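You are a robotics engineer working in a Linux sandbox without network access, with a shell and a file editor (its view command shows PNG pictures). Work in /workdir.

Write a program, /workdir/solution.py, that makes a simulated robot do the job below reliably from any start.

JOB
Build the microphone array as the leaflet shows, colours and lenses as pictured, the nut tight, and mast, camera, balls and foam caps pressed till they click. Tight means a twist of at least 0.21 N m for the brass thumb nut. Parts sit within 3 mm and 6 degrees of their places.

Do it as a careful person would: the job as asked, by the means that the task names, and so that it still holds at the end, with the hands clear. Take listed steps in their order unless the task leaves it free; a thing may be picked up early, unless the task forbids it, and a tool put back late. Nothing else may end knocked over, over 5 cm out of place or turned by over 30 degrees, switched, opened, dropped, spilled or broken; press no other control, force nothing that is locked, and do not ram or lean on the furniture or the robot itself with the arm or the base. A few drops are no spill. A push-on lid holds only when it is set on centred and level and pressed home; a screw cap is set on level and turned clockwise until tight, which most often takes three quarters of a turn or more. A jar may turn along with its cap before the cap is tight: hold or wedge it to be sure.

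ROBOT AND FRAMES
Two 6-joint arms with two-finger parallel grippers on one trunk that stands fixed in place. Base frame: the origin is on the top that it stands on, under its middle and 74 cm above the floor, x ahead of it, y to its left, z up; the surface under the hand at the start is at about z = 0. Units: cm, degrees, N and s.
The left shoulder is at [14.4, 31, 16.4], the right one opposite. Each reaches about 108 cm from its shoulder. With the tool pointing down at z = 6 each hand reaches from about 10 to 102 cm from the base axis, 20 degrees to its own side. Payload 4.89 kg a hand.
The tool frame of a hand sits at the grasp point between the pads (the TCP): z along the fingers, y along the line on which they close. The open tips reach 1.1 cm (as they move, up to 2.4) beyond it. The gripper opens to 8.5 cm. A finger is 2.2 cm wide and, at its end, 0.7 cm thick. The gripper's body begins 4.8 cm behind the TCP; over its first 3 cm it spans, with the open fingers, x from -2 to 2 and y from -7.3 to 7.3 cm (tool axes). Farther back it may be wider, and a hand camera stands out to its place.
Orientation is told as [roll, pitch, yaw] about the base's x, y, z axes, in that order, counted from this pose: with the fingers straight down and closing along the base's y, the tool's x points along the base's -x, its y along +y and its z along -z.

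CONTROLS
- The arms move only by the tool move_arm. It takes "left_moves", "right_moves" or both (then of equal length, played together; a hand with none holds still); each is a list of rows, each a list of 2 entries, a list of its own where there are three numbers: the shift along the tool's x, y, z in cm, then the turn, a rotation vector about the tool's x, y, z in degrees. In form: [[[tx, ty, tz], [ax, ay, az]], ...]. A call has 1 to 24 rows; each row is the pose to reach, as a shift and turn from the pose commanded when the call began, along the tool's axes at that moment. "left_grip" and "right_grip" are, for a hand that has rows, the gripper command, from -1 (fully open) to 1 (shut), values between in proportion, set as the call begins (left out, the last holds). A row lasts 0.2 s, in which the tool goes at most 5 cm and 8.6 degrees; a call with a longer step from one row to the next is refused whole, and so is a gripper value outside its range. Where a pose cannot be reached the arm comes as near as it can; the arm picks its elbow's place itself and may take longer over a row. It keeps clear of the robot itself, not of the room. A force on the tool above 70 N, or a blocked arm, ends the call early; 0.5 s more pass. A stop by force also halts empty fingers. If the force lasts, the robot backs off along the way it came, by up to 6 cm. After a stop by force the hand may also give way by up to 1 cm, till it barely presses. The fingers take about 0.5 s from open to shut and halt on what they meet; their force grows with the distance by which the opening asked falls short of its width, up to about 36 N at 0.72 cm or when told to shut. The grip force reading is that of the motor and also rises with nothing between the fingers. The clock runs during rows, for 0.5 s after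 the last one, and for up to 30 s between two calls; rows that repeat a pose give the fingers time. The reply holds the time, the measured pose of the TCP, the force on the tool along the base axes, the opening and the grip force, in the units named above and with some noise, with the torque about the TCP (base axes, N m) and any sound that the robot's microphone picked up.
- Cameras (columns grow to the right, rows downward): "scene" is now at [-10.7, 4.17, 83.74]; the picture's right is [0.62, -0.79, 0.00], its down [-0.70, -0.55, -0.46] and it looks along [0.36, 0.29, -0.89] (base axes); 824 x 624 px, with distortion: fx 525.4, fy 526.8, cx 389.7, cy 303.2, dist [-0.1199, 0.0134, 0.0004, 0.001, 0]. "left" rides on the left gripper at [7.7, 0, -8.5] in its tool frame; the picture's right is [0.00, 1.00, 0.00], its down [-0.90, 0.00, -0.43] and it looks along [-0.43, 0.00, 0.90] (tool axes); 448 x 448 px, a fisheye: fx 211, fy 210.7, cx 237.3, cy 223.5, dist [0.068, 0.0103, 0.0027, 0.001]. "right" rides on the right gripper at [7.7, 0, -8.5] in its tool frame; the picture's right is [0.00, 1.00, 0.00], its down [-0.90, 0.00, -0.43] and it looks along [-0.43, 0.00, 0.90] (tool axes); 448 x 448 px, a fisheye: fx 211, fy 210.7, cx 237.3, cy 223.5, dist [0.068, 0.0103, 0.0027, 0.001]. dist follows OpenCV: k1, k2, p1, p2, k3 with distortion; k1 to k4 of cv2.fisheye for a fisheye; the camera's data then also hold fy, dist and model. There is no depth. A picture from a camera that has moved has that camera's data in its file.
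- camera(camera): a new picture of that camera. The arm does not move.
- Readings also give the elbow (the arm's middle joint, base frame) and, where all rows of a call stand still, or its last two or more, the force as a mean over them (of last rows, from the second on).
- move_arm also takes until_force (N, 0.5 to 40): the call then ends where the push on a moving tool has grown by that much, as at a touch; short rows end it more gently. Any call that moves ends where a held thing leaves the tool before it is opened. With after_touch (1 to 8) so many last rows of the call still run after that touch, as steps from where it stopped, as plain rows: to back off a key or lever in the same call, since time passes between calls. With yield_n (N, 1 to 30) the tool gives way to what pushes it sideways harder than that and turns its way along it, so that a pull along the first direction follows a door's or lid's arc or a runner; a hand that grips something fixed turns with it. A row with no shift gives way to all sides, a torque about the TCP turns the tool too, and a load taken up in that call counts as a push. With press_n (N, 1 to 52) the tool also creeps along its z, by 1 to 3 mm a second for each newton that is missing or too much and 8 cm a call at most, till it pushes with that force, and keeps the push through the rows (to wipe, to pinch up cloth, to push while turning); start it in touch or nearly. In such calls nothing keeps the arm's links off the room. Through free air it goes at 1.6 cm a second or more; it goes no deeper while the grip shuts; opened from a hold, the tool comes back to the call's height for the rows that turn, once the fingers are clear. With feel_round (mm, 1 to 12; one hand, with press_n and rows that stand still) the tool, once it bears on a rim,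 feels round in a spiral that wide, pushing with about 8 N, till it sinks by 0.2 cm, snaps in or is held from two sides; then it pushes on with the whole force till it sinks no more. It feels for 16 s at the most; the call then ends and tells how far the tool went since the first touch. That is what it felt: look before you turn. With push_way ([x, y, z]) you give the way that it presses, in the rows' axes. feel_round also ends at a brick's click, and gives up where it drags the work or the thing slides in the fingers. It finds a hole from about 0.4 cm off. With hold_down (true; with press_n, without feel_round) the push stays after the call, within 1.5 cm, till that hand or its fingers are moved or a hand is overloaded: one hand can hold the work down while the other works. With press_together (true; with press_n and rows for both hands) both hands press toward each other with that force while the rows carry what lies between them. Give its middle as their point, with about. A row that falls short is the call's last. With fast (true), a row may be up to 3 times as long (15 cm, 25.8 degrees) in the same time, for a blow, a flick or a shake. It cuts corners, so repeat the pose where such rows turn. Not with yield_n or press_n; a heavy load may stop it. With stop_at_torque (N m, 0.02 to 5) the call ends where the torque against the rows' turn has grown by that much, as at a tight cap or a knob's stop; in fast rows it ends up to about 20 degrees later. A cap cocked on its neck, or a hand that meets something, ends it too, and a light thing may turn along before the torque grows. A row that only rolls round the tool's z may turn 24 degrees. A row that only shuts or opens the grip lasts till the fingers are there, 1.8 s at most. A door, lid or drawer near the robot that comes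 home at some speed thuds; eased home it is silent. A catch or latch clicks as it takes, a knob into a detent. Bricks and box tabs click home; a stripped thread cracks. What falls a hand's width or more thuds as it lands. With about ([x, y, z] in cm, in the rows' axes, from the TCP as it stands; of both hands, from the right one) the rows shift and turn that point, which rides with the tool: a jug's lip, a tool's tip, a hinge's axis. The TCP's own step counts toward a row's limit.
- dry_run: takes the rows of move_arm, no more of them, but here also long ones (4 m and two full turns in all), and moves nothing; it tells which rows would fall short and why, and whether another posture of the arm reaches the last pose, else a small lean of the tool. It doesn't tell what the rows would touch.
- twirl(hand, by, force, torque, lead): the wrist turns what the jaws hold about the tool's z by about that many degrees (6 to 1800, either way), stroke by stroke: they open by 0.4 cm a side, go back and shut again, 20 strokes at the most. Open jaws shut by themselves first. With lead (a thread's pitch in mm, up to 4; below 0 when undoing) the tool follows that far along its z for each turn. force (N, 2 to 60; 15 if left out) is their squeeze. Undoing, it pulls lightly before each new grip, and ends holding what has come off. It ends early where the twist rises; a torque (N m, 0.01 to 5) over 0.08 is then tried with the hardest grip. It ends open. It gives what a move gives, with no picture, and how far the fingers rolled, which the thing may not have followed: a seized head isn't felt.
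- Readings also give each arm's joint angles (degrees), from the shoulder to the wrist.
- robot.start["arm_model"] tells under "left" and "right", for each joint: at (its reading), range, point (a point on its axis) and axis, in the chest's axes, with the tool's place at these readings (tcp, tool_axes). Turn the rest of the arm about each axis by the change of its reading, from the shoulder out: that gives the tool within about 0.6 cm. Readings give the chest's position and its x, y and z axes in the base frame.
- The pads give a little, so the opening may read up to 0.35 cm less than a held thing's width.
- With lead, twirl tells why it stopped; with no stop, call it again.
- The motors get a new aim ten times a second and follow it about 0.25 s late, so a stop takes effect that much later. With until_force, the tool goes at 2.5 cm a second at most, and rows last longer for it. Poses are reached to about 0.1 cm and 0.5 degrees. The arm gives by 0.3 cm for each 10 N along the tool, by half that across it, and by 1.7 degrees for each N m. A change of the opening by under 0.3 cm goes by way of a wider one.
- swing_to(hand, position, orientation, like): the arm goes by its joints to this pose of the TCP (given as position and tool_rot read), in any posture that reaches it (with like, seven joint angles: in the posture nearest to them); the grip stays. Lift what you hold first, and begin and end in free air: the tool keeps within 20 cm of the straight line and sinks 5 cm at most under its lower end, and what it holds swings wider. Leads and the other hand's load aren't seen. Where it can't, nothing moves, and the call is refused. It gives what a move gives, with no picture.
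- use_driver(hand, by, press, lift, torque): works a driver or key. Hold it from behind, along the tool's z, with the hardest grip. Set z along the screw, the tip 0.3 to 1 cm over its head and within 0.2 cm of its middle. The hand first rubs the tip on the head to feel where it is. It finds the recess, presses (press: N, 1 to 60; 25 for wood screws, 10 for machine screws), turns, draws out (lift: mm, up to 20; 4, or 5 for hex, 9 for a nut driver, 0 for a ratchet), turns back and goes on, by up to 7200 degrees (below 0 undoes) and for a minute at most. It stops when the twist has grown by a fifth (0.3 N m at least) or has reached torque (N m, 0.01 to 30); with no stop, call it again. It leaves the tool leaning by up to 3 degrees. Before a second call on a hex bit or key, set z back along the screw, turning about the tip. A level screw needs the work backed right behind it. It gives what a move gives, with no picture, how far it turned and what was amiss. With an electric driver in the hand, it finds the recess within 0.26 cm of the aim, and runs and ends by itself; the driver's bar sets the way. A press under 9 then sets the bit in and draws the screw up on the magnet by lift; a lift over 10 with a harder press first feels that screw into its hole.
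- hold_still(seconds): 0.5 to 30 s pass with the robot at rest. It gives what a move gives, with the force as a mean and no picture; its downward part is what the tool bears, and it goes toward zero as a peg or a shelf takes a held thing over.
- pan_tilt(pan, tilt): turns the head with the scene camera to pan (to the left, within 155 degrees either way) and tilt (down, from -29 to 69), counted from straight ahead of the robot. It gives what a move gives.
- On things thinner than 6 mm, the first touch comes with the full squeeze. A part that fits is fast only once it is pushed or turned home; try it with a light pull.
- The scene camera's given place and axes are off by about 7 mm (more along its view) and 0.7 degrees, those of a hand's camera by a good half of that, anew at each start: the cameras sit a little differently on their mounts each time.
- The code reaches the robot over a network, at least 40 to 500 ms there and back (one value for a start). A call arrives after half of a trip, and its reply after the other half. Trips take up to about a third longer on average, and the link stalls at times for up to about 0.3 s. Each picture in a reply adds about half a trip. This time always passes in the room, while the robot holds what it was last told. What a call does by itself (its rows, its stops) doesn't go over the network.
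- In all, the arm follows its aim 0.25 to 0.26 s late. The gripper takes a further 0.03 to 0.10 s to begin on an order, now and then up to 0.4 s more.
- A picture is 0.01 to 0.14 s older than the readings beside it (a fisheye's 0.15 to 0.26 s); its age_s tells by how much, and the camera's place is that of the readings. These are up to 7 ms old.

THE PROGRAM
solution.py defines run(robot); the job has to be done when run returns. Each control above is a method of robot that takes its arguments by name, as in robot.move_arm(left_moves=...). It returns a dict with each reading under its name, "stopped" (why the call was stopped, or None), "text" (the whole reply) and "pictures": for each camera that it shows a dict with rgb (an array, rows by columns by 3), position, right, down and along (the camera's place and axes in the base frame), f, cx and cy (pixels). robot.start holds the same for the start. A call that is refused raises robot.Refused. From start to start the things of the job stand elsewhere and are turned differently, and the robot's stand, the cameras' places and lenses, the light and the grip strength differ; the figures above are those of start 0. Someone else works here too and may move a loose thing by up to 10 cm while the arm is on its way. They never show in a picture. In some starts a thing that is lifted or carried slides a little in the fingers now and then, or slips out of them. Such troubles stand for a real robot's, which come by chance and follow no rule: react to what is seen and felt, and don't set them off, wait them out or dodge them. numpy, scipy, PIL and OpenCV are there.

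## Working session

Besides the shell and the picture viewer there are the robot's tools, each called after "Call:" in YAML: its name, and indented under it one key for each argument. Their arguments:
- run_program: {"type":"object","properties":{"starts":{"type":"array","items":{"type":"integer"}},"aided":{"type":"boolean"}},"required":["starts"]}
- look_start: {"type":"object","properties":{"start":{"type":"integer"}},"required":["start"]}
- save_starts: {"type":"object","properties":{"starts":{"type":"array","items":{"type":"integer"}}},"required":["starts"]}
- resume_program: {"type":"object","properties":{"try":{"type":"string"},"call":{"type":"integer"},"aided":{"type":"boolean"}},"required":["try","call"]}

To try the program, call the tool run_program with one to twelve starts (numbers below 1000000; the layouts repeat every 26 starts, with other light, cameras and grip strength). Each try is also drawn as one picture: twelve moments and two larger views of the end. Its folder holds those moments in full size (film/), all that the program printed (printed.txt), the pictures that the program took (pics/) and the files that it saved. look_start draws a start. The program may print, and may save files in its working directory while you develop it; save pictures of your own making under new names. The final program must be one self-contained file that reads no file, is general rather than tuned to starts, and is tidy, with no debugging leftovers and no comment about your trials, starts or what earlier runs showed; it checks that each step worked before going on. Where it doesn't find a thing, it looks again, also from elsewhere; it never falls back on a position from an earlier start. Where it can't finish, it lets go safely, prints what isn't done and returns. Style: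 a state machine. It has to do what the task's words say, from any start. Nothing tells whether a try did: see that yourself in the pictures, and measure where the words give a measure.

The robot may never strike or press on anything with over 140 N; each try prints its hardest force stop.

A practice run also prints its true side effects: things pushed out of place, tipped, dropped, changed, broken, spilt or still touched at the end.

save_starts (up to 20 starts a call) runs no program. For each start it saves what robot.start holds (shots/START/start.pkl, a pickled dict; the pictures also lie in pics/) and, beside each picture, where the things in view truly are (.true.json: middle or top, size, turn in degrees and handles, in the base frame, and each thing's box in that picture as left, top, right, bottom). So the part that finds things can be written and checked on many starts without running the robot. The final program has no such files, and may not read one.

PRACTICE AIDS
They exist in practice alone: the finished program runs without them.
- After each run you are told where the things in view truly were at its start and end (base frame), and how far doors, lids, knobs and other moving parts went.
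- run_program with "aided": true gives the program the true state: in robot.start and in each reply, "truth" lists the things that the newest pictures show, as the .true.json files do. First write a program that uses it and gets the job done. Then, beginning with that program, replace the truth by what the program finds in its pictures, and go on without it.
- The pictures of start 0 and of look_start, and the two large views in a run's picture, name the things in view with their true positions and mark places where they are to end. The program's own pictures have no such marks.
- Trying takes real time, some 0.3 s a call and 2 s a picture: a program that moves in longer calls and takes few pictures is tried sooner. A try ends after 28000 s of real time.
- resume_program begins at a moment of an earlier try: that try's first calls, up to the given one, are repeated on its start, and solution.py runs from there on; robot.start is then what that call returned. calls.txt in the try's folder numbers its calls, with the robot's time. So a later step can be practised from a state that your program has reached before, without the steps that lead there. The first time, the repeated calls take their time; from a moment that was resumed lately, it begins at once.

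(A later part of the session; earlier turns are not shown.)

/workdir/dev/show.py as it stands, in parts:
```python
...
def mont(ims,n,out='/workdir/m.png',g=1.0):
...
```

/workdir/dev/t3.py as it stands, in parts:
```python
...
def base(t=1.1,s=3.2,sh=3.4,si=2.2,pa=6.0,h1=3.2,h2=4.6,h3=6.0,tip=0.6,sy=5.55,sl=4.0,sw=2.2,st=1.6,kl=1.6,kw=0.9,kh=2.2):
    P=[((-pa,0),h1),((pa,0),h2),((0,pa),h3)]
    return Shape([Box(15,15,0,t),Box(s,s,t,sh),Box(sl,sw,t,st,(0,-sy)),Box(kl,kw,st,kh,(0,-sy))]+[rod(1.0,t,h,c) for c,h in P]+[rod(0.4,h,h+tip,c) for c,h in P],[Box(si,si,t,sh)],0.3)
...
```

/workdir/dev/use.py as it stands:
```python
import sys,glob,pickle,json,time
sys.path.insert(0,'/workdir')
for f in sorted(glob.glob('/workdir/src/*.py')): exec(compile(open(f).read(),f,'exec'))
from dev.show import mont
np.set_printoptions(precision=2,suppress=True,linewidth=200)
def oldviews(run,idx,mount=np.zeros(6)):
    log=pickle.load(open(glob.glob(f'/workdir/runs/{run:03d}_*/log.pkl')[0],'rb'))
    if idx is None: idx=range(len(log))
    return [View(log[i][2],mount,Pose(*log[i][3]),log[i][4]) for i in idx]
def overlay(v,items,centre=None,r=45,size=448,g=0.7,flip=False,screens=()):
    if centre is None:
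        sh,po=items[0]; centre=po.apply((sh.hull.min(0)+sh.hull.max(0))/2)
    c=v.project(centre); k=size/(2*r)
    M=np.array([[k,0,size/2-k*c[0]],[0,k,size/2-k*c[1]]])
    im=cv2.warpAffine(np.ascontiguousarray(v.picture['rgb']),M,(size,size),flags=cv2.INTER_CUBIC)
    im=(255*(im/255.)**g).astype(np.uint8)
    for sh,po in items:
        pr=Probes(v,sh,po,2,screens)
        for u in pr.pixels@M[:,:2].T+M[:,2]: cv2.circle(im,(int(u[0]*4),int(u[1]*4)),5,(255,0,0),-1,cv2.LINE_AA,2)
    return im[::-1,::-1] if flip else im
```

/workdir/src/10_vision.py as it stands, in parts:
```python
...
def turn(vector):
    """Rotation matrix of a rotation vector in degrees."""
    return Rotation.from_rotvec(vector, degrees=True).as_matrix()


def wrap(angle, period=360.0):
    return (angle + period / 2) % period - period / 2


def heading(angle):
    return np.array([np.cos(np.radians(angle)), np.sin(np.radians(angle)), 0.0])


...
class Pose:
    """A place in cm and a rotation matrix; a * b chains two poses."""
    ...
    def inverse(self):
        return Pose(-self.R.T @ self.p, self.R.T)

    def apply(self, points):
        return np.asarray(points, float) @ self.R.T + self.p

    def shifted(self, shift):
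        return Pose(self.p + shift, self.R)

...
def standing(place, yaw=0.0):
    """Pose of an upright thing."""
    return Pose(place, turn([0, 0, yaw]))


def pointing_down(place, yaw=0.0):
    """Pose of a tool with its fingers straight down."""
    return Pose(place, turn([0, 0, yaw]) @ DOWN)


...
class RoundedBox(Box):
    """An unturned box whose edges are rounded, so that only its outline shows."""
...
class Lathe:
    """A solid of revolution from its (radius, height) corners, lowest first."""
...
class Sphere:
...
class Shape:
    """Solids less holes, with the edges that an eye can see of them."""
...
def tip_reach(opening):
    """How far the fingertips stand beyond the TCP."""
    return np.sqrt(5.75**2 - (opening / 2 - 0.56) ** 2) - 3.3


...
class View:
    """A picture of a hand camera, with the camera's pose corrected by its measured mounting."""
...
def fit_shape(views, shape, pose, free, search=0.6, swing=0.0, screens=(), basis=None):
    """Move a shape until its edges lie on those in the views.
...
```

View /workdir/m.png

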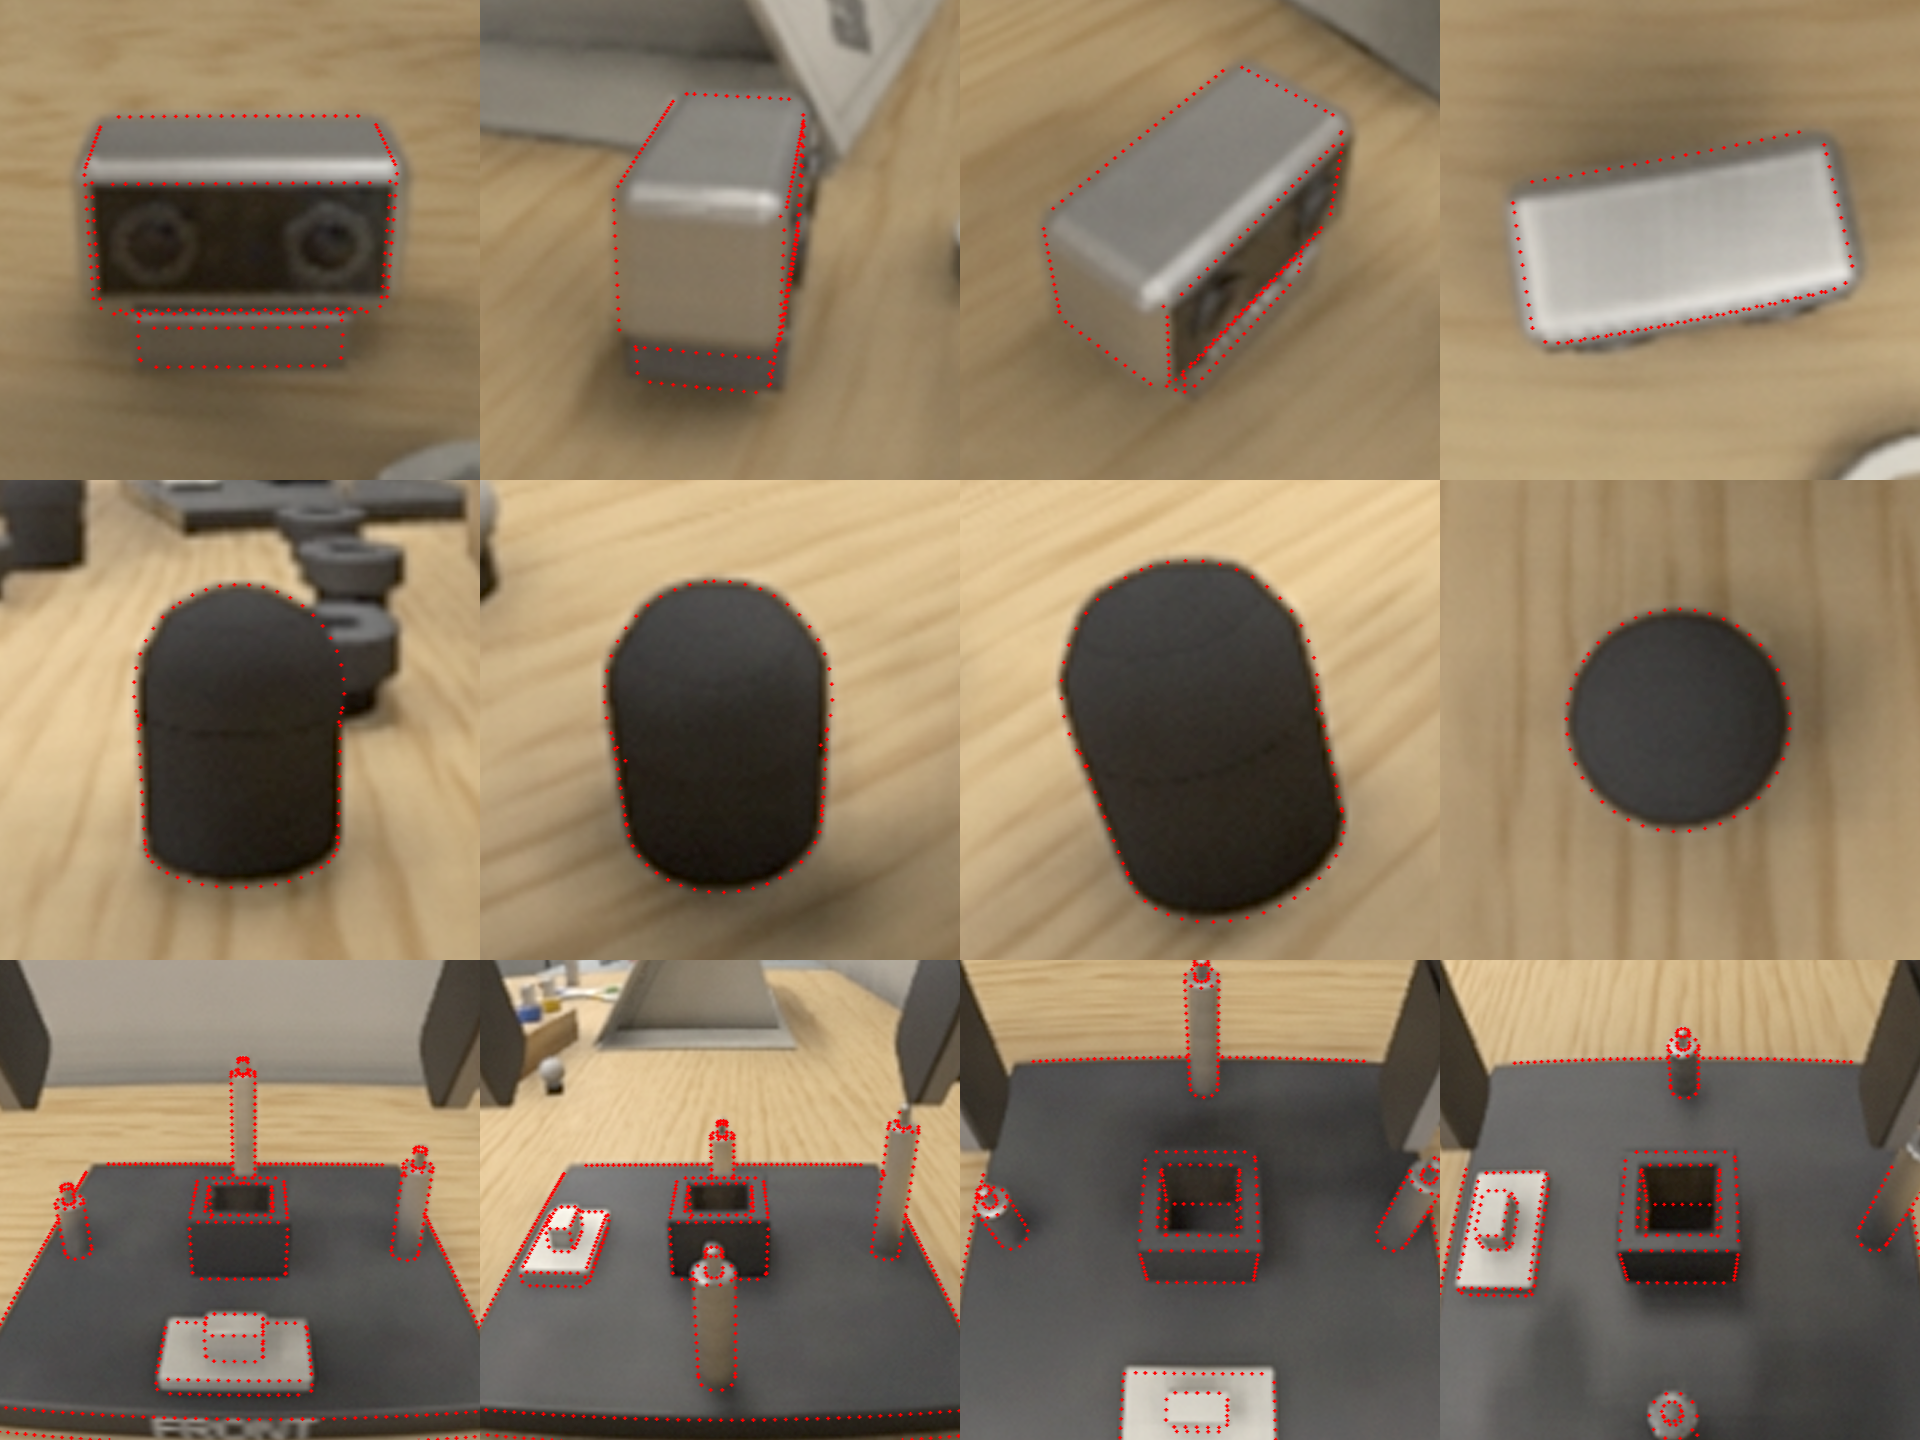

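```bash
cd /workdir; cat > src/30_shapes.py <<'E'
# ---------------------------------------------------------------- the kit

PLATE_TOP = 1.2
POSTS = (((-6.0, 0.0), 3.2), ((6.0, 0.0), 4.6), ((0.0, 6.0), 6.0))
SHOE = (0.0, -5.55)
RINGS = {"red": (-6.58, -6.58), "yellow": (6.58, -6.58), "green": (6.58, 6.58), "blue": (-6.58, 6.58)}

BASE = Shape(
    [
        Box(15, 15, 0, PLATE_TOP),
        Box(3.2, 3.2, PLATE_TOP, 3.4),
        Box(4.0, 2.2, PLATE_TOP, 1.65, SHOE),
        Box(1.55, 0.9, 1.65, 2.4, SHOE),
        *(rod(1.0, PLATE_TOP, top, at) for at, top in POSTS),
        *(rod(0.4, top, top + 0.65, at) for at, top in POSTS),
    ],
    [Box(2.2, 2.2, PLATE_TOP, 3.4)],
    spacing=0.3,
)
CAMERA = Shape([Box(3.2, 2.1, 0, 0.7), RoundedBox(4.75, 2.2, 0.85, 3.4, 0.25), Box(4.15, 0.2, 1.1, 3.1, (0, -1.03))])
BALL = Shape([rod(1.3, 0, 1.1), Sphere(0.95, 1.75)], spacing=0.12)
MAST = Shape([Box(2, 2, 0, 8.45), Box(1.42, 1.42, 8.45, 9.15), rod(0.76, 9.15, 10.55)])
CROSS = Shape(
    [Box(4.2, 4.2, 0, 0.8), *(Box(16, 1.8, 0, 0.8, yaw=yaw) for yaw in (-45, 45))]
    + [rod(3.34, 0, 0.8, at) for at in RINGS.values()],
    [Box(1.5, 1.5, 0, 0.8)] + [rod(2.3, 0, 0.8, at) for at in RINGS.values()],
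    spacing=0.3,
)
NUT = Shape([Lathe([(0.95, 0), (0.95, 0.55), (1.47, 0.55), (1.47, 1.5)])], [rod(1.1, 0, 1.5)], spacing=0.15)
MOUNT = Shape([Lathe([(1.0, 0), (1.11, 0.2), (1.11, 0.9), (1.5, 0.9), (1.5, 1.8)])], [rod(1.48, 0, 1.8)], spacing=0.15)
MIC_HEAD = Shape([Lathe([(1.09, 2.9), (1.09, 4.2), (0.69, 4.2), (0.69, 6.2)])], spacing=0.15)
MIC = Shape([rod(1.38, 0, 2.9), *MIC_HEAD.solids], spacing=0.15)
CAP = Shape([rod(2.82, 0, 2.33), Sphere(1.42, 2.33)], spacing=0.15)


E
cat > src/40_arm.py <<'E'
# ---------------------------------------------------------------- the arms

STILL = [[0.0, 0.0, 0.0], [0.0, 0.0, 0.0]]


class Trouble(Exception):
    """A step did not work out."""


class Arm:
    """One arm: straight moves from its measured pose, the gripper and the hand camera."""

    def __init__(self, robot, side, readings):
        self.robot, self.side, self.readings = robot, side, readings
        self.mounting = np.zeros(6)

    def reading(self, name):
        return self.readings[f"{self.side}_{name}"]

    @property
    def pose(self):
        angles = Rotation.from_euler("xyz", self.reading("tool_rot"), degrees=True)
        return Pose(self.reading("position"), angles.as_matrix() @ DOWN)

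    @property
    def opening(self):
        return self.reading("grip_width")

    @property
    def force(self):
        return np.array(self.reading("contact_force"), float)

    def call(self, control, **arguments):
        reply = getattr(self.robot, control)(**arguments)
        self.readings.update(reply)
        return reply

    def play(self, rows, opening=None, **options):
        options[f"{self.side}_moves"] = rows
        if opening is not None:
            options[f"{self.side}_grip"] = float(np.clip(1 - 2 * opening / FULL_OPENING, -1, 1))
        return self.call("move_arm", **options)

    def row(self, goal):
        return np.reshape(Pose().gap(self.pose.inverse() * goal), (2, 3)).tolist()

    def line(self, goal, step):
        """Rows along the straight way to a pose, gently begun and ended."""
        shift, twist = np.array(self.row(goal))
        count = int(np.ceil(max(np.linalg.norm(shift) / step, np.linalg.norm(twist) / 8.0, 1e-6)))
        shares = np.arange(1, count + 1) / count
        if count > 2:
            shares = np.r_[0.5, np.arange(1.5, count), count] / count
        return [[(shift * share).tolist(), (twist * share).tolist()] for share in shares]

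    def go(self, goal, step=4.5, opening=None, **options):
        while True:
            rows = self.line(goal, step)
            reply = self.play(rows[:24], opening, **options)
            if len(rows) <= 24 or reply["stopped"] or "out of reach" in reply["text"]:
                return reply

    def shift(self, shift, step=2.0, **options):
        """Move straight without correcting the tool's turn."""
        return self.go(self.pose.shifted(shift), step, **options)

    def align(self, goal, slack=0.04):
        """Take out what is left between the measured pose and the goal."""
        for _ in range(4):
            gap = self.pose.gap(goal)
            if np.linalg.norm(gap[:3]) < slack and np.linalg.norm(gap[3:]) < 0.3:
                break
            self.play(self.line(goal, 1.0) + [self.row(goal)] * 2)

    def set_opening(self, opening):
        return self.play([STILL], opening)

    def rest(self, seconds=0.6):
        return self.call("hold_still", seconds=seconds)

    def look(self):
        self.rest()
        picture = self.call("camera", camera=self.side)["pictures"][self.side]
        return View(picture, self.mounting, self.pose, self.opening)


E
cat > dev/dbg.py <<'E'
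import pickle
_LOG=[]
_look=Arm.look
def _look2(self):
    v=_look(self)
    rec=dict(side=self.side,pic=v.picture,mount=self.mounting.copy(),tool=(v.tool.p,v.tool.R),opening=v.opening,t=self.readings['t'],truth=self.readings.get('truth'))
    _LOG.append(1); v.n=len(_LOG)-1
    rec['pic']=dict(rec['pic']); rec['pic']['rgb']=cv2.imencode('.jpg',np.ascontiguousarray(rec['pic']['rgb']),[1,97,cv2.IMWRITE_JPEG_SAMPLING_FACTOR,cv2.IMWRITE_JPEG_SAMPLING_FACTOR_444])[1]
    with open('views.pkl','ab') as f: pickle.dump(rec,f)
    return v
Arm.look=_look2
np.set_printoptions(precision=2,suppress=True,linewidth=200)
def say(a,tag=''):
    l=a.readings; h=a.side
    extra=[x for x in l['text'].split('\n') if not x.startswith(('left_','right_','chest','head','t:','left joints','right joints','pictures','truth'))]
    print(f"[{len(_LOG)}]",tag,'t',l['t'],l[h+'_position'],l[h+'_tool_rot'],'F',l[h+'_contact_force'],'M',l[h+'_moment'],'w',l[h+'_grip_width'],l[h+'_finger_force'],extra)
def ps(p): return f"{p.p} yaw {p.yaw:.2f} tilt {p.tilt:.2f}"
def truth(a,*names):
    for t in a.readings.get('truth') or []:
        if any(n in t['name'] for n in names): print('    TRUTH',t['name'],t['centre'],t['yaw'],t['tilt'],t['foot_top_z'])
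E
cat >> dev/use.py <<'E'
def views(run):
    out=[]
    with open(glob.glob(f'/workdir/runs/{run:03d}_*/views.pkl')[0],'rb') as f:
        while True:
            try: r=pickle.load(f)
            except EOFError: break
            out.append(r)
    return out
def mk(r,mount=None):
    p=dict(r['pic']); p['rgb']=cv2.imdecode(p['rgb'],1)
    v=View(p,r['mount'] if mount is None else mount,Pose(*r['tool']),r['opening']); v.rec=r; return v
def raw(r,n=None,size=448):
    im=cv2.imdecode(r['pic']['rgb'],1)
    if size!=448: im=cv2.resize(im,(size,size),interpolation=cv2.INTER_AREA)
    if n is not None: cv2.putText(im,str(n),(2,16),0,0.55,(255,255,0),2)
    return im
def sheet(run,idx=None,n=6,size=300,g=0.75):
    V=views(run); idx=range(len(V)) if idx is None else idx
    mont([raw(V[i],i,size) for i in idx if i<len(V)],n,g=g)
E
cat > dev/trial.py <<'E'
ML=np.array([0.40,0.03,-0.10,-0.44,-0.30,0.19]); MR=np.array([-0.44,-0.05,-0.13,-0.28,-0.04,0.14])
def arms(robot):
    rd=dict(robot.start); L,R=Arm(robot,'left',rd),Arm(robot,'right',rd); L.mounting,R.mounting=ML,MR
    return L,R
def over(A,p,yaw,z=22,**k):
    A.go(Pose([*A.pose.p[:2],max(z,A.pose.p[2])],A.pose.R)); g=pointing_down([p[0],p[1],z],yaw)
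    if abs(wrap(yaw-A.pose.yaw))>100: A.go(pointing_down(A.pose.p,(yaw+A.pose.yaw)/2))
    A.go(g,**k)
def pick(A,shape,pose,width,tipz,yaw,free=SLIDE,rel=None,margin=1.6,z=22,hover=4):
    zz=pose.p[2]+tipz+tip_reach(width)
    over(A,pose.p,yaw,z=z,opening=width+margin); A.go(pointing_down([*pose.p[:2],zz+hover],yaw))
    v=A.look(); f=fit_shape([v],shape,pose,free,0.5,4); print('seen',ps(f.pose),f.support,'view',v.n); pose=f.pose
    if rel is not None: yaw=pose.yaw+rel
    g=pointing_down([*pose.p[:2],zz],yaw); A.align(g.shifted([0,0,hover])); A.go(g,1.0,until_force=8); A.align(g); say(A,'at grasp')
    A.set_opening(0); say(A,'gripped')
    v=A.look(); f=fit_shape([v],shape,pose,free,0.3,2); hold=A.pose.inverse()*f.pose; print('hold',hold.p,f.support,'view',v.n)
    A.shift([0,0,4],1.0); say(A,'lifted'); v=A.look()
    f=fit_shape([v],shape,A.pose*hold,(0,2,4),0.3,2,basis=A.pose.R); print('hold2',(A.pose*hold).gap(f.pose),f.support,'view',v.n)
    return hold
def probe(A,seat,hold,start,n,dz=0.1,fmax=40):
    g=seat*hold.inverse(); A.go(g.shifted([0,0,start+1.0]),2); A.align(g.shifted([0,0,start])); v=A.look(); say(A,'above')
    for i in range(n):
        A.play([[[0,0,dz],[0,0,0]]]*3); print('   h %.2f'%((A.pose*hold).p[2]-seat.p[2]),(A.pose*hold).p[:2]-seat.p[:2],end=' '); say(A)
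        if A.force[2]>fmax: break
    A.look()
def release(A,width):
    A.shift([0,0,max(0,A.force[2]-3)*0.03]); say(A,'eased')
    A.set_opening(width+1.2); A.shift([0,0,5],1.5); A.look()
def seebase(A,shape,pose,yaws,z=17,free=SLIDE_TURN):
    vs=[]
    for y in yaws:
        over(A,pose.p+5*heading(y),y,z=z,opening=8.5); vs.append(A.look())
    f=fit_shape(vs,shape,pose,free,0.6,3); print('fit',ps(f.pose),f.support,[ps(fit_shape([v],shape,f.pose,SLIDE_TURN,0).pose) for v in vs]); return f.pose
E
cat > dev/e6.py <<'E'
def run(robot):
    L,R=arms(robot)
    R.go(pointing_down([35,-45,45],0))
    for p,y in (([-5,85,45],120),([25,75,30],40),([38,70,22],10)): L.go(pointing_down(p,y))
    cam=standing([38.3,70.4,0],-81)
    hold=pick(L,CAMERA,cam,4.8,1.1,9,SLIDE_TURN,90)
    over(L,[33,45],0,24); over(L,[36,5],0,24); over(L,[50,-14],0,14)
    v=L.look(); f=fit_shape([v],BASE,standing([50,-14,0],-90),SLIDE_TURN,0.6,3,screens=[(CAMERA,L.pose*hold)]); base=f.pose; print('base',ps(base),f.support)
    probe(L,base*standing([*SHOE,1.65]),hold,1.1,25); truth(L,'camera','base')
    release(L,4.8); truth(L,'camera','base')
    over(L,[36,5],0,24); over(L,[33,45],0,24)
    for p,b,y in zip(([15.7,1.7,0],[37.4,8.4,0],[9.6,1.7,0]),POSTS,(90,90,180)):
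        if p[0]<12:
            print(robot.dry_run(right_moves=[R.row(pointing_down([9.6,1.7,20],170)),R.row(pointing_down([9.6,1.7,3.3],170))])['text']); break
        hold=pick(R,BALL,standing(p),1.9,1.0,y)
        over(R,[50,-14],90,16)
        v=R.look(); f=fit_shape([v],BASE,base,SLIDE_TURN,0.6,3,screens=[(BALL,R.pose*hold)]); base=f.pose; print('base',ps(base),f.support)
        seat=standing(base.apply([*b[0],b[1]])); seat=Pose(seat.p,(R.pose*hold).R)
        probe(R,seat,hold,1.0,25); truth(R,'ball')
        release(R,1.9); truth(R,'ball')
E
cat > mk.sh <<'E'
#!/bin/bash
cd /workdir; cat src/*.py dev/dbg.py "$@" > solution.py; python3 -m py_compile solution.py
E
chmod +x mk.sh; ./mk.sh dev/trial.py dev/e6.py; tail -2 runs/008_start0/calls.txt
```

```text
90 102.4 s camera
91 105.5 s move_arm
```

Call:
resume_program:
  try: "008_start0"
  call: 91
  aided: true

```text
start 0: the program ran to its end; ended at 318 s after 184 calls; force stops 0; side effects: none; picture: runs/010_start0/film.png
truly, at the start (base frame, cm): array base middle [24.4, 39.7, 3.4], turned -71.0 degrees; white cross middle [26.6, 60.1, 0.4], turned 0.0 degrees; rubber mount middle [24.9, 24.9, 0.9], turned -94.0 degrees; red pencil microphone middle [31.7, 15.1, 3.7], turned -94.0 degrees; rubber mount middle [14.1, 19.1, 0.9], turned -76.0 degrees; yellow pencil microphone middle [32.4, 25.5, 3.7], turned -94.0 degrees; rubber mount middle [25.5, 17.6, 0.9], turned -100.0 degrees; green pencil microphone middle [31.3, 9.9, 3.7], turned -94.0 degrees; rubber mount middle [24.4, 9.4, 0.9], turned -83.0 degrees; blue pencil microphone middle [32.0, 20.3, 3.7], turned -94.0 degrees; square mast middle [21.1, 75.5, 5.3], turned -101.0 degrees; brass thumb nut middle [16.0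, 74.3, 0.8], turned -106.0 degrees; stereo camera middle [38.3, 70.4, 1.7], turned -81.0 degrees; round foam cap middle [8.8, 28.8, 1.9], turned -72.0 degrees; round foam cap middle [15.4, 24.5, 1.9], turned -73.0 degrees; round foam cap middle [6.6, 22.5, 1.9], turned -65.0 degrees
truly, at the end (base frame, cm): array base middle [49.9, -14.0, 3.4], turned -90.0 degrees; white cross middle [26.6, 60.1, 0.4], turned 0.0 degrees; rubber mount middle [24.9, 24.9, 0.9], turned -94.0 degrees; red pencil microphone middle [31.7, 15.1, 3.7], turned -94.0 degrees; rubber mount middle [14.1, 19.1, 0.9], turned -76.0 degrees; yellow pencil microphone middle [32.4, 25.5, 3.7], turned -94.0 degrees; rubber mount middle [25.5, 17.6, 0.9], turned -100.0 degrees; green pencil microphone middle [31.3, 9.9, 3.7], turned -94.0 degrees; rubber mount middle [24.4, 9.4, 0.9], turned -83.0 degrees; blue pencil microphone middle [32.0, 20.3, 3.7], turned -94.0 degrees; square mast middle [21.1, 75.5, 5.3], turned -101.0 degrees; stereo camera middle [44.4, -14.0, 3.4], turned -90.0 degrees; round foam cap middle [15.4, 24.5, 1.9], turned -73.0 degrees; round foam cap middle [22.9, 3.4, 1.9], turned -51.0 degrees; marker ball middle [9.6, 1.7, 1.3], turned -91.0 degrees; marker ball middle [49.9, -8.0, 4.6], turned -77.0 degrees
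.03] [19]  t 294.9 [49.94, -20.06, 8.03] [0.2, 0.0, 90.0] F [-1.7, 0.6, -0.2] M [0.01, -0.04, 0.0] w 1.81 35.9 ['heard: snap']
   h 0.01 [-0.01  0.03] [19]  t 296.0 [49.95, -20.06, 8.03] [0.3, 0.1, 90.1] F [-5.7, 1.2, 3.4] M [0.0, 0.08, -0.01] w 1.81 35.7 []
   h 0.01 [-0.01  0.03] [19]  t 297.2 [49.95, -20.06, 8.03] [0.3, 0.1, 90.1] F [-7.1, 0.2, 6.9] M [0.04, 0.13, -0.03] w 1.81 36.2 []
   h 0.01 [-0.01  0.03] [19]  t 298.4 [49.95, -20.05, 8.03] [0.3, 0.2, 90.1] F [-4.9, -3.0, 8.0] M [-0.04, 0.12, -0.04] w 1.81 35.8 []
   h 0.01 [-0.01  0.03] [19]  t 299.5 [49.95, -20.05, 8.03] [0.3, 0.2, 90.1] F [-5.9, -1.9, 12.0] M [-0.05, 0.16, 0.01] w 1.81 35.6 []
   h 0.01 [-0.01  0.03] [19]  t 300.7 [49.94, -20.06, 8.03] [0.2, 0.1, 90.1] F [-5.1, -1.0, 12.5] M [0.0, 0.14, 0.02] w 1.81 35.7 []
   h 0.01 [0.   0.03] [19]  t 301.8 [49.95, -20.06, 8.03] [0.1, 0.1, 90.1] F [-5.3, 0.0, 14.6] M [-0.02, 0.15, 0.02] w 1.81 35.2 []
   h 0.00 [-0.    0.03] [19]  t 303.0 [49.95, -20.06, 8.02] [0.2, 0.0, 90.1] F [-8.2, 1.2, 17.6] M [-0.02, 0.19, 0.0] w 1.84 35.4 []
   h 0.00 [0.01 0.04] [19]  t 304.1 [49.96, -20.06, 8.02] [0.2, -0.1, 90.1] F [-9.6, 0.9, 21.2] M [0.02, 0.22, 0.02] w 1.84 35.8 []
   h 0.00 [0.   0.04] [19]  t 305.3 [49.96, -20.06, 8.02] [0.3, -0.1, 90.1] F [-9.4, 1.0, 23.9] M [0.06, 0.27, 0.0] w 1.84 35.3 []
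   h 0.00 [0.   0.03] [19]  t 306.5 [49.96, -20.07, 8.02] [0.3, -0.1, 90.1] F [-11.5, 0.2, 26.1] M [0.04, 0.25, -0.05] w 1.84 35.9 []
   h -0.01 [0.01 0.03] [19]  t 307.6 [49.96, -20.06, 8.01] [0.2, 0.0, 90.1] F [-9.4, -1.8, 27.7] M [0.01, 0.24, 0.03] w 1.84 35.9 []
   h -0.02 [0.02 0.03] [19]  t 308.8 [49.97, -20.07, 8.0] [0.2, -0.1, 90.1] F [-11.7, 0.0, 30.7] M [0.01, 0.24, -0.01] w 1.84 35.7 []
   h -0.02 [0.02 0.03] [19]  t 309.9 [49.97, -20.06, 8.0] [0.1, 0.0, 90.1] F [-10.9, -2.2, 33.7] M [-0.02, 0.25, -0.03] w 1.84 36.5 []
   h -0.09 [0.03 0.01] [19]  t 311.1 [49.97, -20.08, 7.93] [0.0, 0.1, 90.1] F [-10.1, -1.5, 33.7] M [-0.01, 0.24, 0.01] w 1.84 35.8 []
   h -0.19 [0.03 0.05] [19]  t 312.3 [49.97, -20.04, 7.83] [0.0, 0.1, 90.1] F [-11.9, -1.5, 33.7] M [0.01, 0.24, 0.05] w 1.84 35.8 []
    TRUTH marker ball [9.6, 1.7, 1.3] -91.0 0 [0.0, 2.7]
    TRUTH marker ball [49.9, -8.0, 4.6] -77.0 0 [3.2, 5.9]
[20] eased t 314.2 [49.97, -20.04, 7.82] [-0.1, 0.0, 90.0] F [-5.6, -0.7, 10.6] M [-0.03, 0.06, -0.02] w 1.84 36.1 []
    TRUTH marker ball [9.6, 1.7, 1.3] -91.0 0 [0.0, 2.7]
    TRUTH marker ball [49.9, -8.0, 4.6] -77.0 0 [3.2, 5.9]
every row is in reach
```

```bash
cd /workdir; sed -E 's/\[[0-9]+\]  t [0-9.]+ \[[^]]*\] \[[^]]*\]//' runs/010_start0/printed.txt | awk 'NR<=62 || (NR>=72 && NR<=92)' | cut -c1-170; python3 -c "
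from dev.use import *
sheet(10,range(18),6,300)"
```

```text
seen [38.38 70.41  0.  ] yaw -79.71 tilt 0.00 0.7040816326530612 view 0
[1] at grasp t 124.8 [38.39, 70.42, 3.23] [0.0, 0.1, 10.1] F [-0.4, -0.1, 0.4] M [-0.01, 0.0, -0.01] w 6.45 0.0 []
[1] gripped t 126.2 [38.39, 70.42, 3.25] [0.0, 0.0, 10.6] F [0.1, 0.9, 0.0] M [-0.01, -0.02, 0.06] w 4.78 35.5 []
hold [ 0.07 -0.03  3.25] 0.9236641221374046 view 1
[2] lifted t 129.1 [38.37, 70.4, 7.24] [0.0, 0.0, 10.6] F [0.2, -0.3, -0.5] M [0.01, -0.03, -0.03] w 4.78 35.8 []
hold2 [ 0.05  0.01 -0.02  0.13 -0.67  0.  ] 0.7218045112781954 view 2
base [ 49.89 -14.02   0.  ] yaw -89.80 tilt 0.00 0.7058823529411765
[5] above t 149.0 [44.41, -14.1, 5.95] [-0.3, 0.0, 0.2] F [-0.3, 0.3, 0.0] M [0.01, 0.02, 0.01] w 4.78 35.9 ['taken']
   h 0.94 [-0.01 -0.08]  F [0.2, 0.6, 0.0] M [-0.01, 0.02, 0.02] w 4.78 36.2 []
   h 0.84 [ 0.01 -0.09]  F [0.0, 0.2, 0.2] M [0.03, -0.02, -0.01] w 4.78 35.2 []
   h 0.85 [ 0.01 -0.09]  F [-0.7, 0.4, -0.4] M [-0.01, -0.03, 0.01] w 4.78 36.1 []
   h 0.82 [ 0.04 -0.07]  F [0.7, 0.5, 3.1] M [0.05, -0.03, -0.01] w 4.78 35.9 []
   h 0.56 [ 0.04 -0.06]  F [1.0, 0.6, -0.1] M [0.02, -0.04, -0.04] w 4.78 35.3 []
   h 0.44 [ 0.05 -0.05]  F [0.3, 1.0, 0.1] M [0.0, 0.0, 0.01] w 4.78 35.3 []
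   h 0.37 [ 0.02 -0.08]  F [1.4, 1.5, 1.0] M [0.04, -0.07, -0.01] w 4.78 36.2 []
   h 0.36 [ 0.02 -0.08]  F [1.4, 2.6, 0.3] M [0.02, -0.05, 0.01] w 4.78 35.6 []
   h 0.18 [ 0.05 -0.05]  F [-0.1, 0.6, 0.1] M [0.02, -0.01, 0.0] w 4.78 35.5 []
   h 0.18 [ 0.04 -0.05]  F [2.0, 1.5, 0.4] M [0.0, -0.04, -0.01] w 4.78 35.9 []
   h 0.16 [ 0.04 -0.05]  F [1.7, 1.3, 1.5] M [0.09, -0.06, -0.01] w 4.78 35.7 []
   h 0.06 [ 0.07 -0.02]  F [1.2, 2.5, 4.2] M [0.11, -0.16, 0.01] w 4.78 35.7 ['heard: snap']
   h 0.06 [ 0.07 -0.02]  F [1.0, 3.7, 7.0] M [0.14, -0.1, 0.01] w 4.78 35.5 []
   h 0.06 [ 0.07 -0.02]  F [-1.4, 4.9, 8.6] M [0.15, -0.06, 0.0] w 4.78 35.6 []
   h 0.06 [ 0.06 -0.02]  F [-1.3, 4.3, 11.3] M [0.12, -0.06, 0.0] w 4.78 36.1 []
   h 0.06 [ 0.06 -0.03]  F [-0.8, 5.9, 13.3] M [0.16, -0.03, -0.03] w 4.78 35.6 []
   h 0.06 [ 0.07 -0.03]  F [-1.3, 5.4, 15.3] M [0.2, 0.01, -0.03] w 4.78 36.0 []
   h 0.06 [ 0.07 -0.03]  F [-1.6, 7.0, 17.8] M [0.19, -0.01, 0.01] w 4.78 36.0 []
   h 0.06 [ 0.07 -0.03]  F [-2.4, 6.5, 17.4] M [0.16, 0.01, 0.03] w 4.78 35.9 []
   h 0.06 [ 0.07 -0.03]  F [-2.6, 6.6, 20.0] M [0.25, 0.03, 0.02] w 4.78 35.5 []
   h 0.06 [ 0.07 -0.03]  F [-2.6, 7.0, 22.5] M [0.24, 0.06, 0.03] w 4.78 35.5 []
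   h -0.00 [ 0.1  -0.03]  F [-3.6, 8.3, 24.3] M [0.23, 0.06, 0.02] w 4.78 36.2 []
   h -0.05 [ 0.1  -0.03]  F [-4.3, 8.1, 24.1] M [0.25, 0.07, 0.03] w 4.78 36.1 []
   h -0.14 [ 0.1  -0.04]  F [-4.0, 9.5, 25.4] M [0.23, 0.07, 0.06] w 4.78 35.3 []
   h -0.29 [ 0.13 -0.03]  F [-4.4, 9.4, 24.6] M [0.22, 0.02, 0.01] w 4.78 36.4 []
    TRUTH array base [49.9, -14.0, 3.4] -90.0 0 [0.0, 6.7]
    TRUTH stereo camera [44.4, -14.1, 3.4] -90.0 0 [1.7, 5.1]
[6] eased t 180.3 [44.51, -14.03, 4.61] [-0.2, -0.4, 0.3] F [1.3, 2.7, 9.6] M [0.16, -0.1, 0.02] w 4.78 35.7 []
    TRUTH array base [49.9, -14.0, 3.4] -90.0 0 [0.0, 6.7]
    TRUTH stereo camera [44.4, -14.1, 3.4] -90.0 0 [1.7, 5.1]
seen [15.65  1.67  0.  ] yaw -0.00 tilt 0.00 0.9444444444444444 view 7
[8] at grasp t 206.1 [15.68, 1.68, 3.41] [-0.2, 0.0, 90.0] F [-0.9, 0.0, -0.1] M [-0.01, 0.01, -0.03] w 3.52 0.1 []
[8] gripped t 207.0 [15.68, 1.68, 3.41] [-0.2, 0.0, 90.0] F [0.2, 0.4, 0.8] M [0.02, -0.02, 0.0] w 1.81 35.4 []
hold [-0.02  0.11  3.41] 0.9814814814814815 view 8
[9] lifted t 209.9 [15.65, 1.69, 7.42] [-0.2, -0.1, 90.0] F [0.5, -0.1, -1.0] M [0.01, 0.0, 0.01] w 1.81 35.5 []
hold2 [ 0.    0.16 -0.27  0.33 -0.    0.  ] 0.9818181818181818 view 9
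base [ 49.79 -14.11   0.  ] yaw -89.83 tilt 0.00 0.6976744186046512
[12] above t 221.4 [49.88, -8.13, 7.59] [0.1, -0.1, 90.0] F [-1.0, -0.6, -0.1] M [0.0, 0.02, 0.01] w 1.81 35.9 ['taken']
   h 0.85 [-0.02  0.  ]  F [-1.0, 0.1, -0.7] M [0.0, 0.0, 0.0] w 1.81 35.8 []
   h 0.75 [-0.   -0.01]  F [0.0, 0.5, 0.7] M [-0.02, -0.02, -0.03] w 1.81 35.7 []
   h 0.65 [-0.    0.01]  F [0.2, 0.2, 0.6] M [-0.03, 0.01, 0.0] w 1.81 35.7 []
   h 0.62 [0.07 0.04]  F [0.0, 0.2, 1.3] M [0.02, 0.05, -0.02] w 1.81 35.6 []
   h 0.48 [0.05 0.05]  F [-0.5, -0.8, -0.3] M [-0.01, 0.03, -0.03] w 1.81 36.0 []
   h 0.35 [0.03 0.04]  F [-1.2, 0.3, 0.6] M [0.02, 0.0, 0.03] w 1.81 35.9 []
   h 0.28 [0.03 0.02]  F [-0.5, -0.5, 0.7] M [0.0, 0.04, -0.02] w 1.81 35.9 []
   h 0.18 [0.04 0.06]  F [-0.7, 0.3, 0.2] M [-0.01, 0.0, 0.01] w 1.81 35.4 []
   h 0.03 [-0.    0.05]  F [-0.6, -0.9, -0.5] M [0.05, 0.01, 0.03] w 1.81 35.8 ['heard: snap']
   h 0.03 [-0.01  0.05]  F [-0.6, -0.2, 2.6] M [-0.01, -0.01, 0.0] w 1.81 35.9 []
   h 0.03 [-0.01  0.05]  F [-1.2, -1.1, 2.0] M [-0.01, 0.03, -0.04] w 1.81 35.9 []
   h 0.03 [-0.01  0.05]  F [-2.6, -1.6, 4.6] M [-0.03, 0.04, -0.01] w 1.81 35.3 []
   h 0.03 [-0.01  0.05]  F [-3.0, -0.9, 7.9] M [-0.02, 0.08, -0.01] w 1.81 35.8 []
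   h 0.03 [0.   0.05]  F [-2.8, -2.2, 9.6] M [-0.04, 0.09, 0.02] w 1.81 36.1 []
   h 0.03 [0.   0.06]  F [-6.0, -4.1, 13.6] M [-0.11, 0.12, 0.0] w 1.81 36.2 []
   h 0.03 [0.   0.05]  F [-7.4, -4.7, 18.3] M [-0.09, 0.17, 0.03] w 1.81 35.9 []
    TRUTH marker ball [9.6, 1.7, 1.3] -91.0 0 [0.0, 2.7]
    TRUTH marker ball [49.9, -8.0, 4.6] -78.0 0 [3.2, 5.9]
[13] eased t 252.7 [49.89, -8.05, 6.43] [-0.1, -0.1, 90.1] F [-2.8, -1.2, 11.0] M [0.01, -0.01, 0.0] w 1.79 35.7 []
    TRUTH marker ball [9.6, 1.7, 1.3] -91.0 0 [0.0, 2.7]
    TRUTH marker ball [49.9, -8.0, 4.6] -78.0 0 [3.2, 5.9]
seen [37.37  8.32  0.  ] yaw -0.00 tilt 0.00 0.8611111111111112 view 14
[15] at grasp t 269.9 [37.38, 8.33, 3.41] [0.1, 0.1, 90.1] F [-0.4, -0.1, 0.1] M [-0.01, 0.0, -0.03] w 3.55 0.1 []
[15] gripped t 270.8 [37.38, 8.33, 3.42] [0.1, 0.1, 90.1] F [0.1, -0.4, 0.0] M [0.02, 0.0, 0.0] w 1.85 35.9 []
hold [0.01 0.09 3.42] 0.9298245614035088 view 15
[16] lifted t 273.6 [37.35, 8.3, 7.49] [0.1, 0.1, 90.1] F [-0.8, -0.6, -0.6] M [-0.01, 0.04, 0.0] w 1.85 35.3 []
hold2 [-0.    0.11 -0.15  0.71  0.   -0.  ] 1.0 view 16
base [ 49.84 -14.11   0.  ] yaw -89.86 tilt 0.00 0.6892561983471074
[19] above t 283.1 [49.96, -20.09, 9.02] [0.1, 0.1, 90.1] F [-0.9, -0.6, 0.0] M [0.01, 0.04, 0.02] w 1.85 35.9 ['taken']
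   h 0.90 [0.01 0.02]  F [0.0, -0.1, -0.1] M [-0.01, 0.0, 0.03] w 1.85 36.0 []
   h 0.81 [ 0. -0.]  F [-0.3, 0.4, 0.1] M [-0.03, 0.05, -0.03] w 1.85 35.6 []
   h 0.73 [-0.03 -0.01]  F [-0.4, 0.2, -0.2] M [0.0, 0.02, -0.03] w 1.81 35.8 []
   h 0.60 [-0.02 -0.  ]  F [-0.1, -0.5, -0.3] M [0.0, 0.02, -0.01] w 1.81 35.6 []
   h 0.48 [-0.01  0.01]  F [0.7, 0.4, 1.1] M [0.0, 0.02, -0.01] w 1.81 35.4 []
   h 0.38 [0.03 0.07]  F [-2.2, -1.2, -0.2] M [-0.04, 0.02, 0.0] w 1.81 36.2 []
   h 0.30 [0.04 0.05]  F [-0.3, 0.4, -0.3] M [-0.02, 0.0, -0.03] w 1.81 35.5 []
   h 0.16 [0.02 0.04]  F [-0.6, -1.0, -0.3] M [0.02, 0.02, 0.0] w 1.81 36.2 []
```

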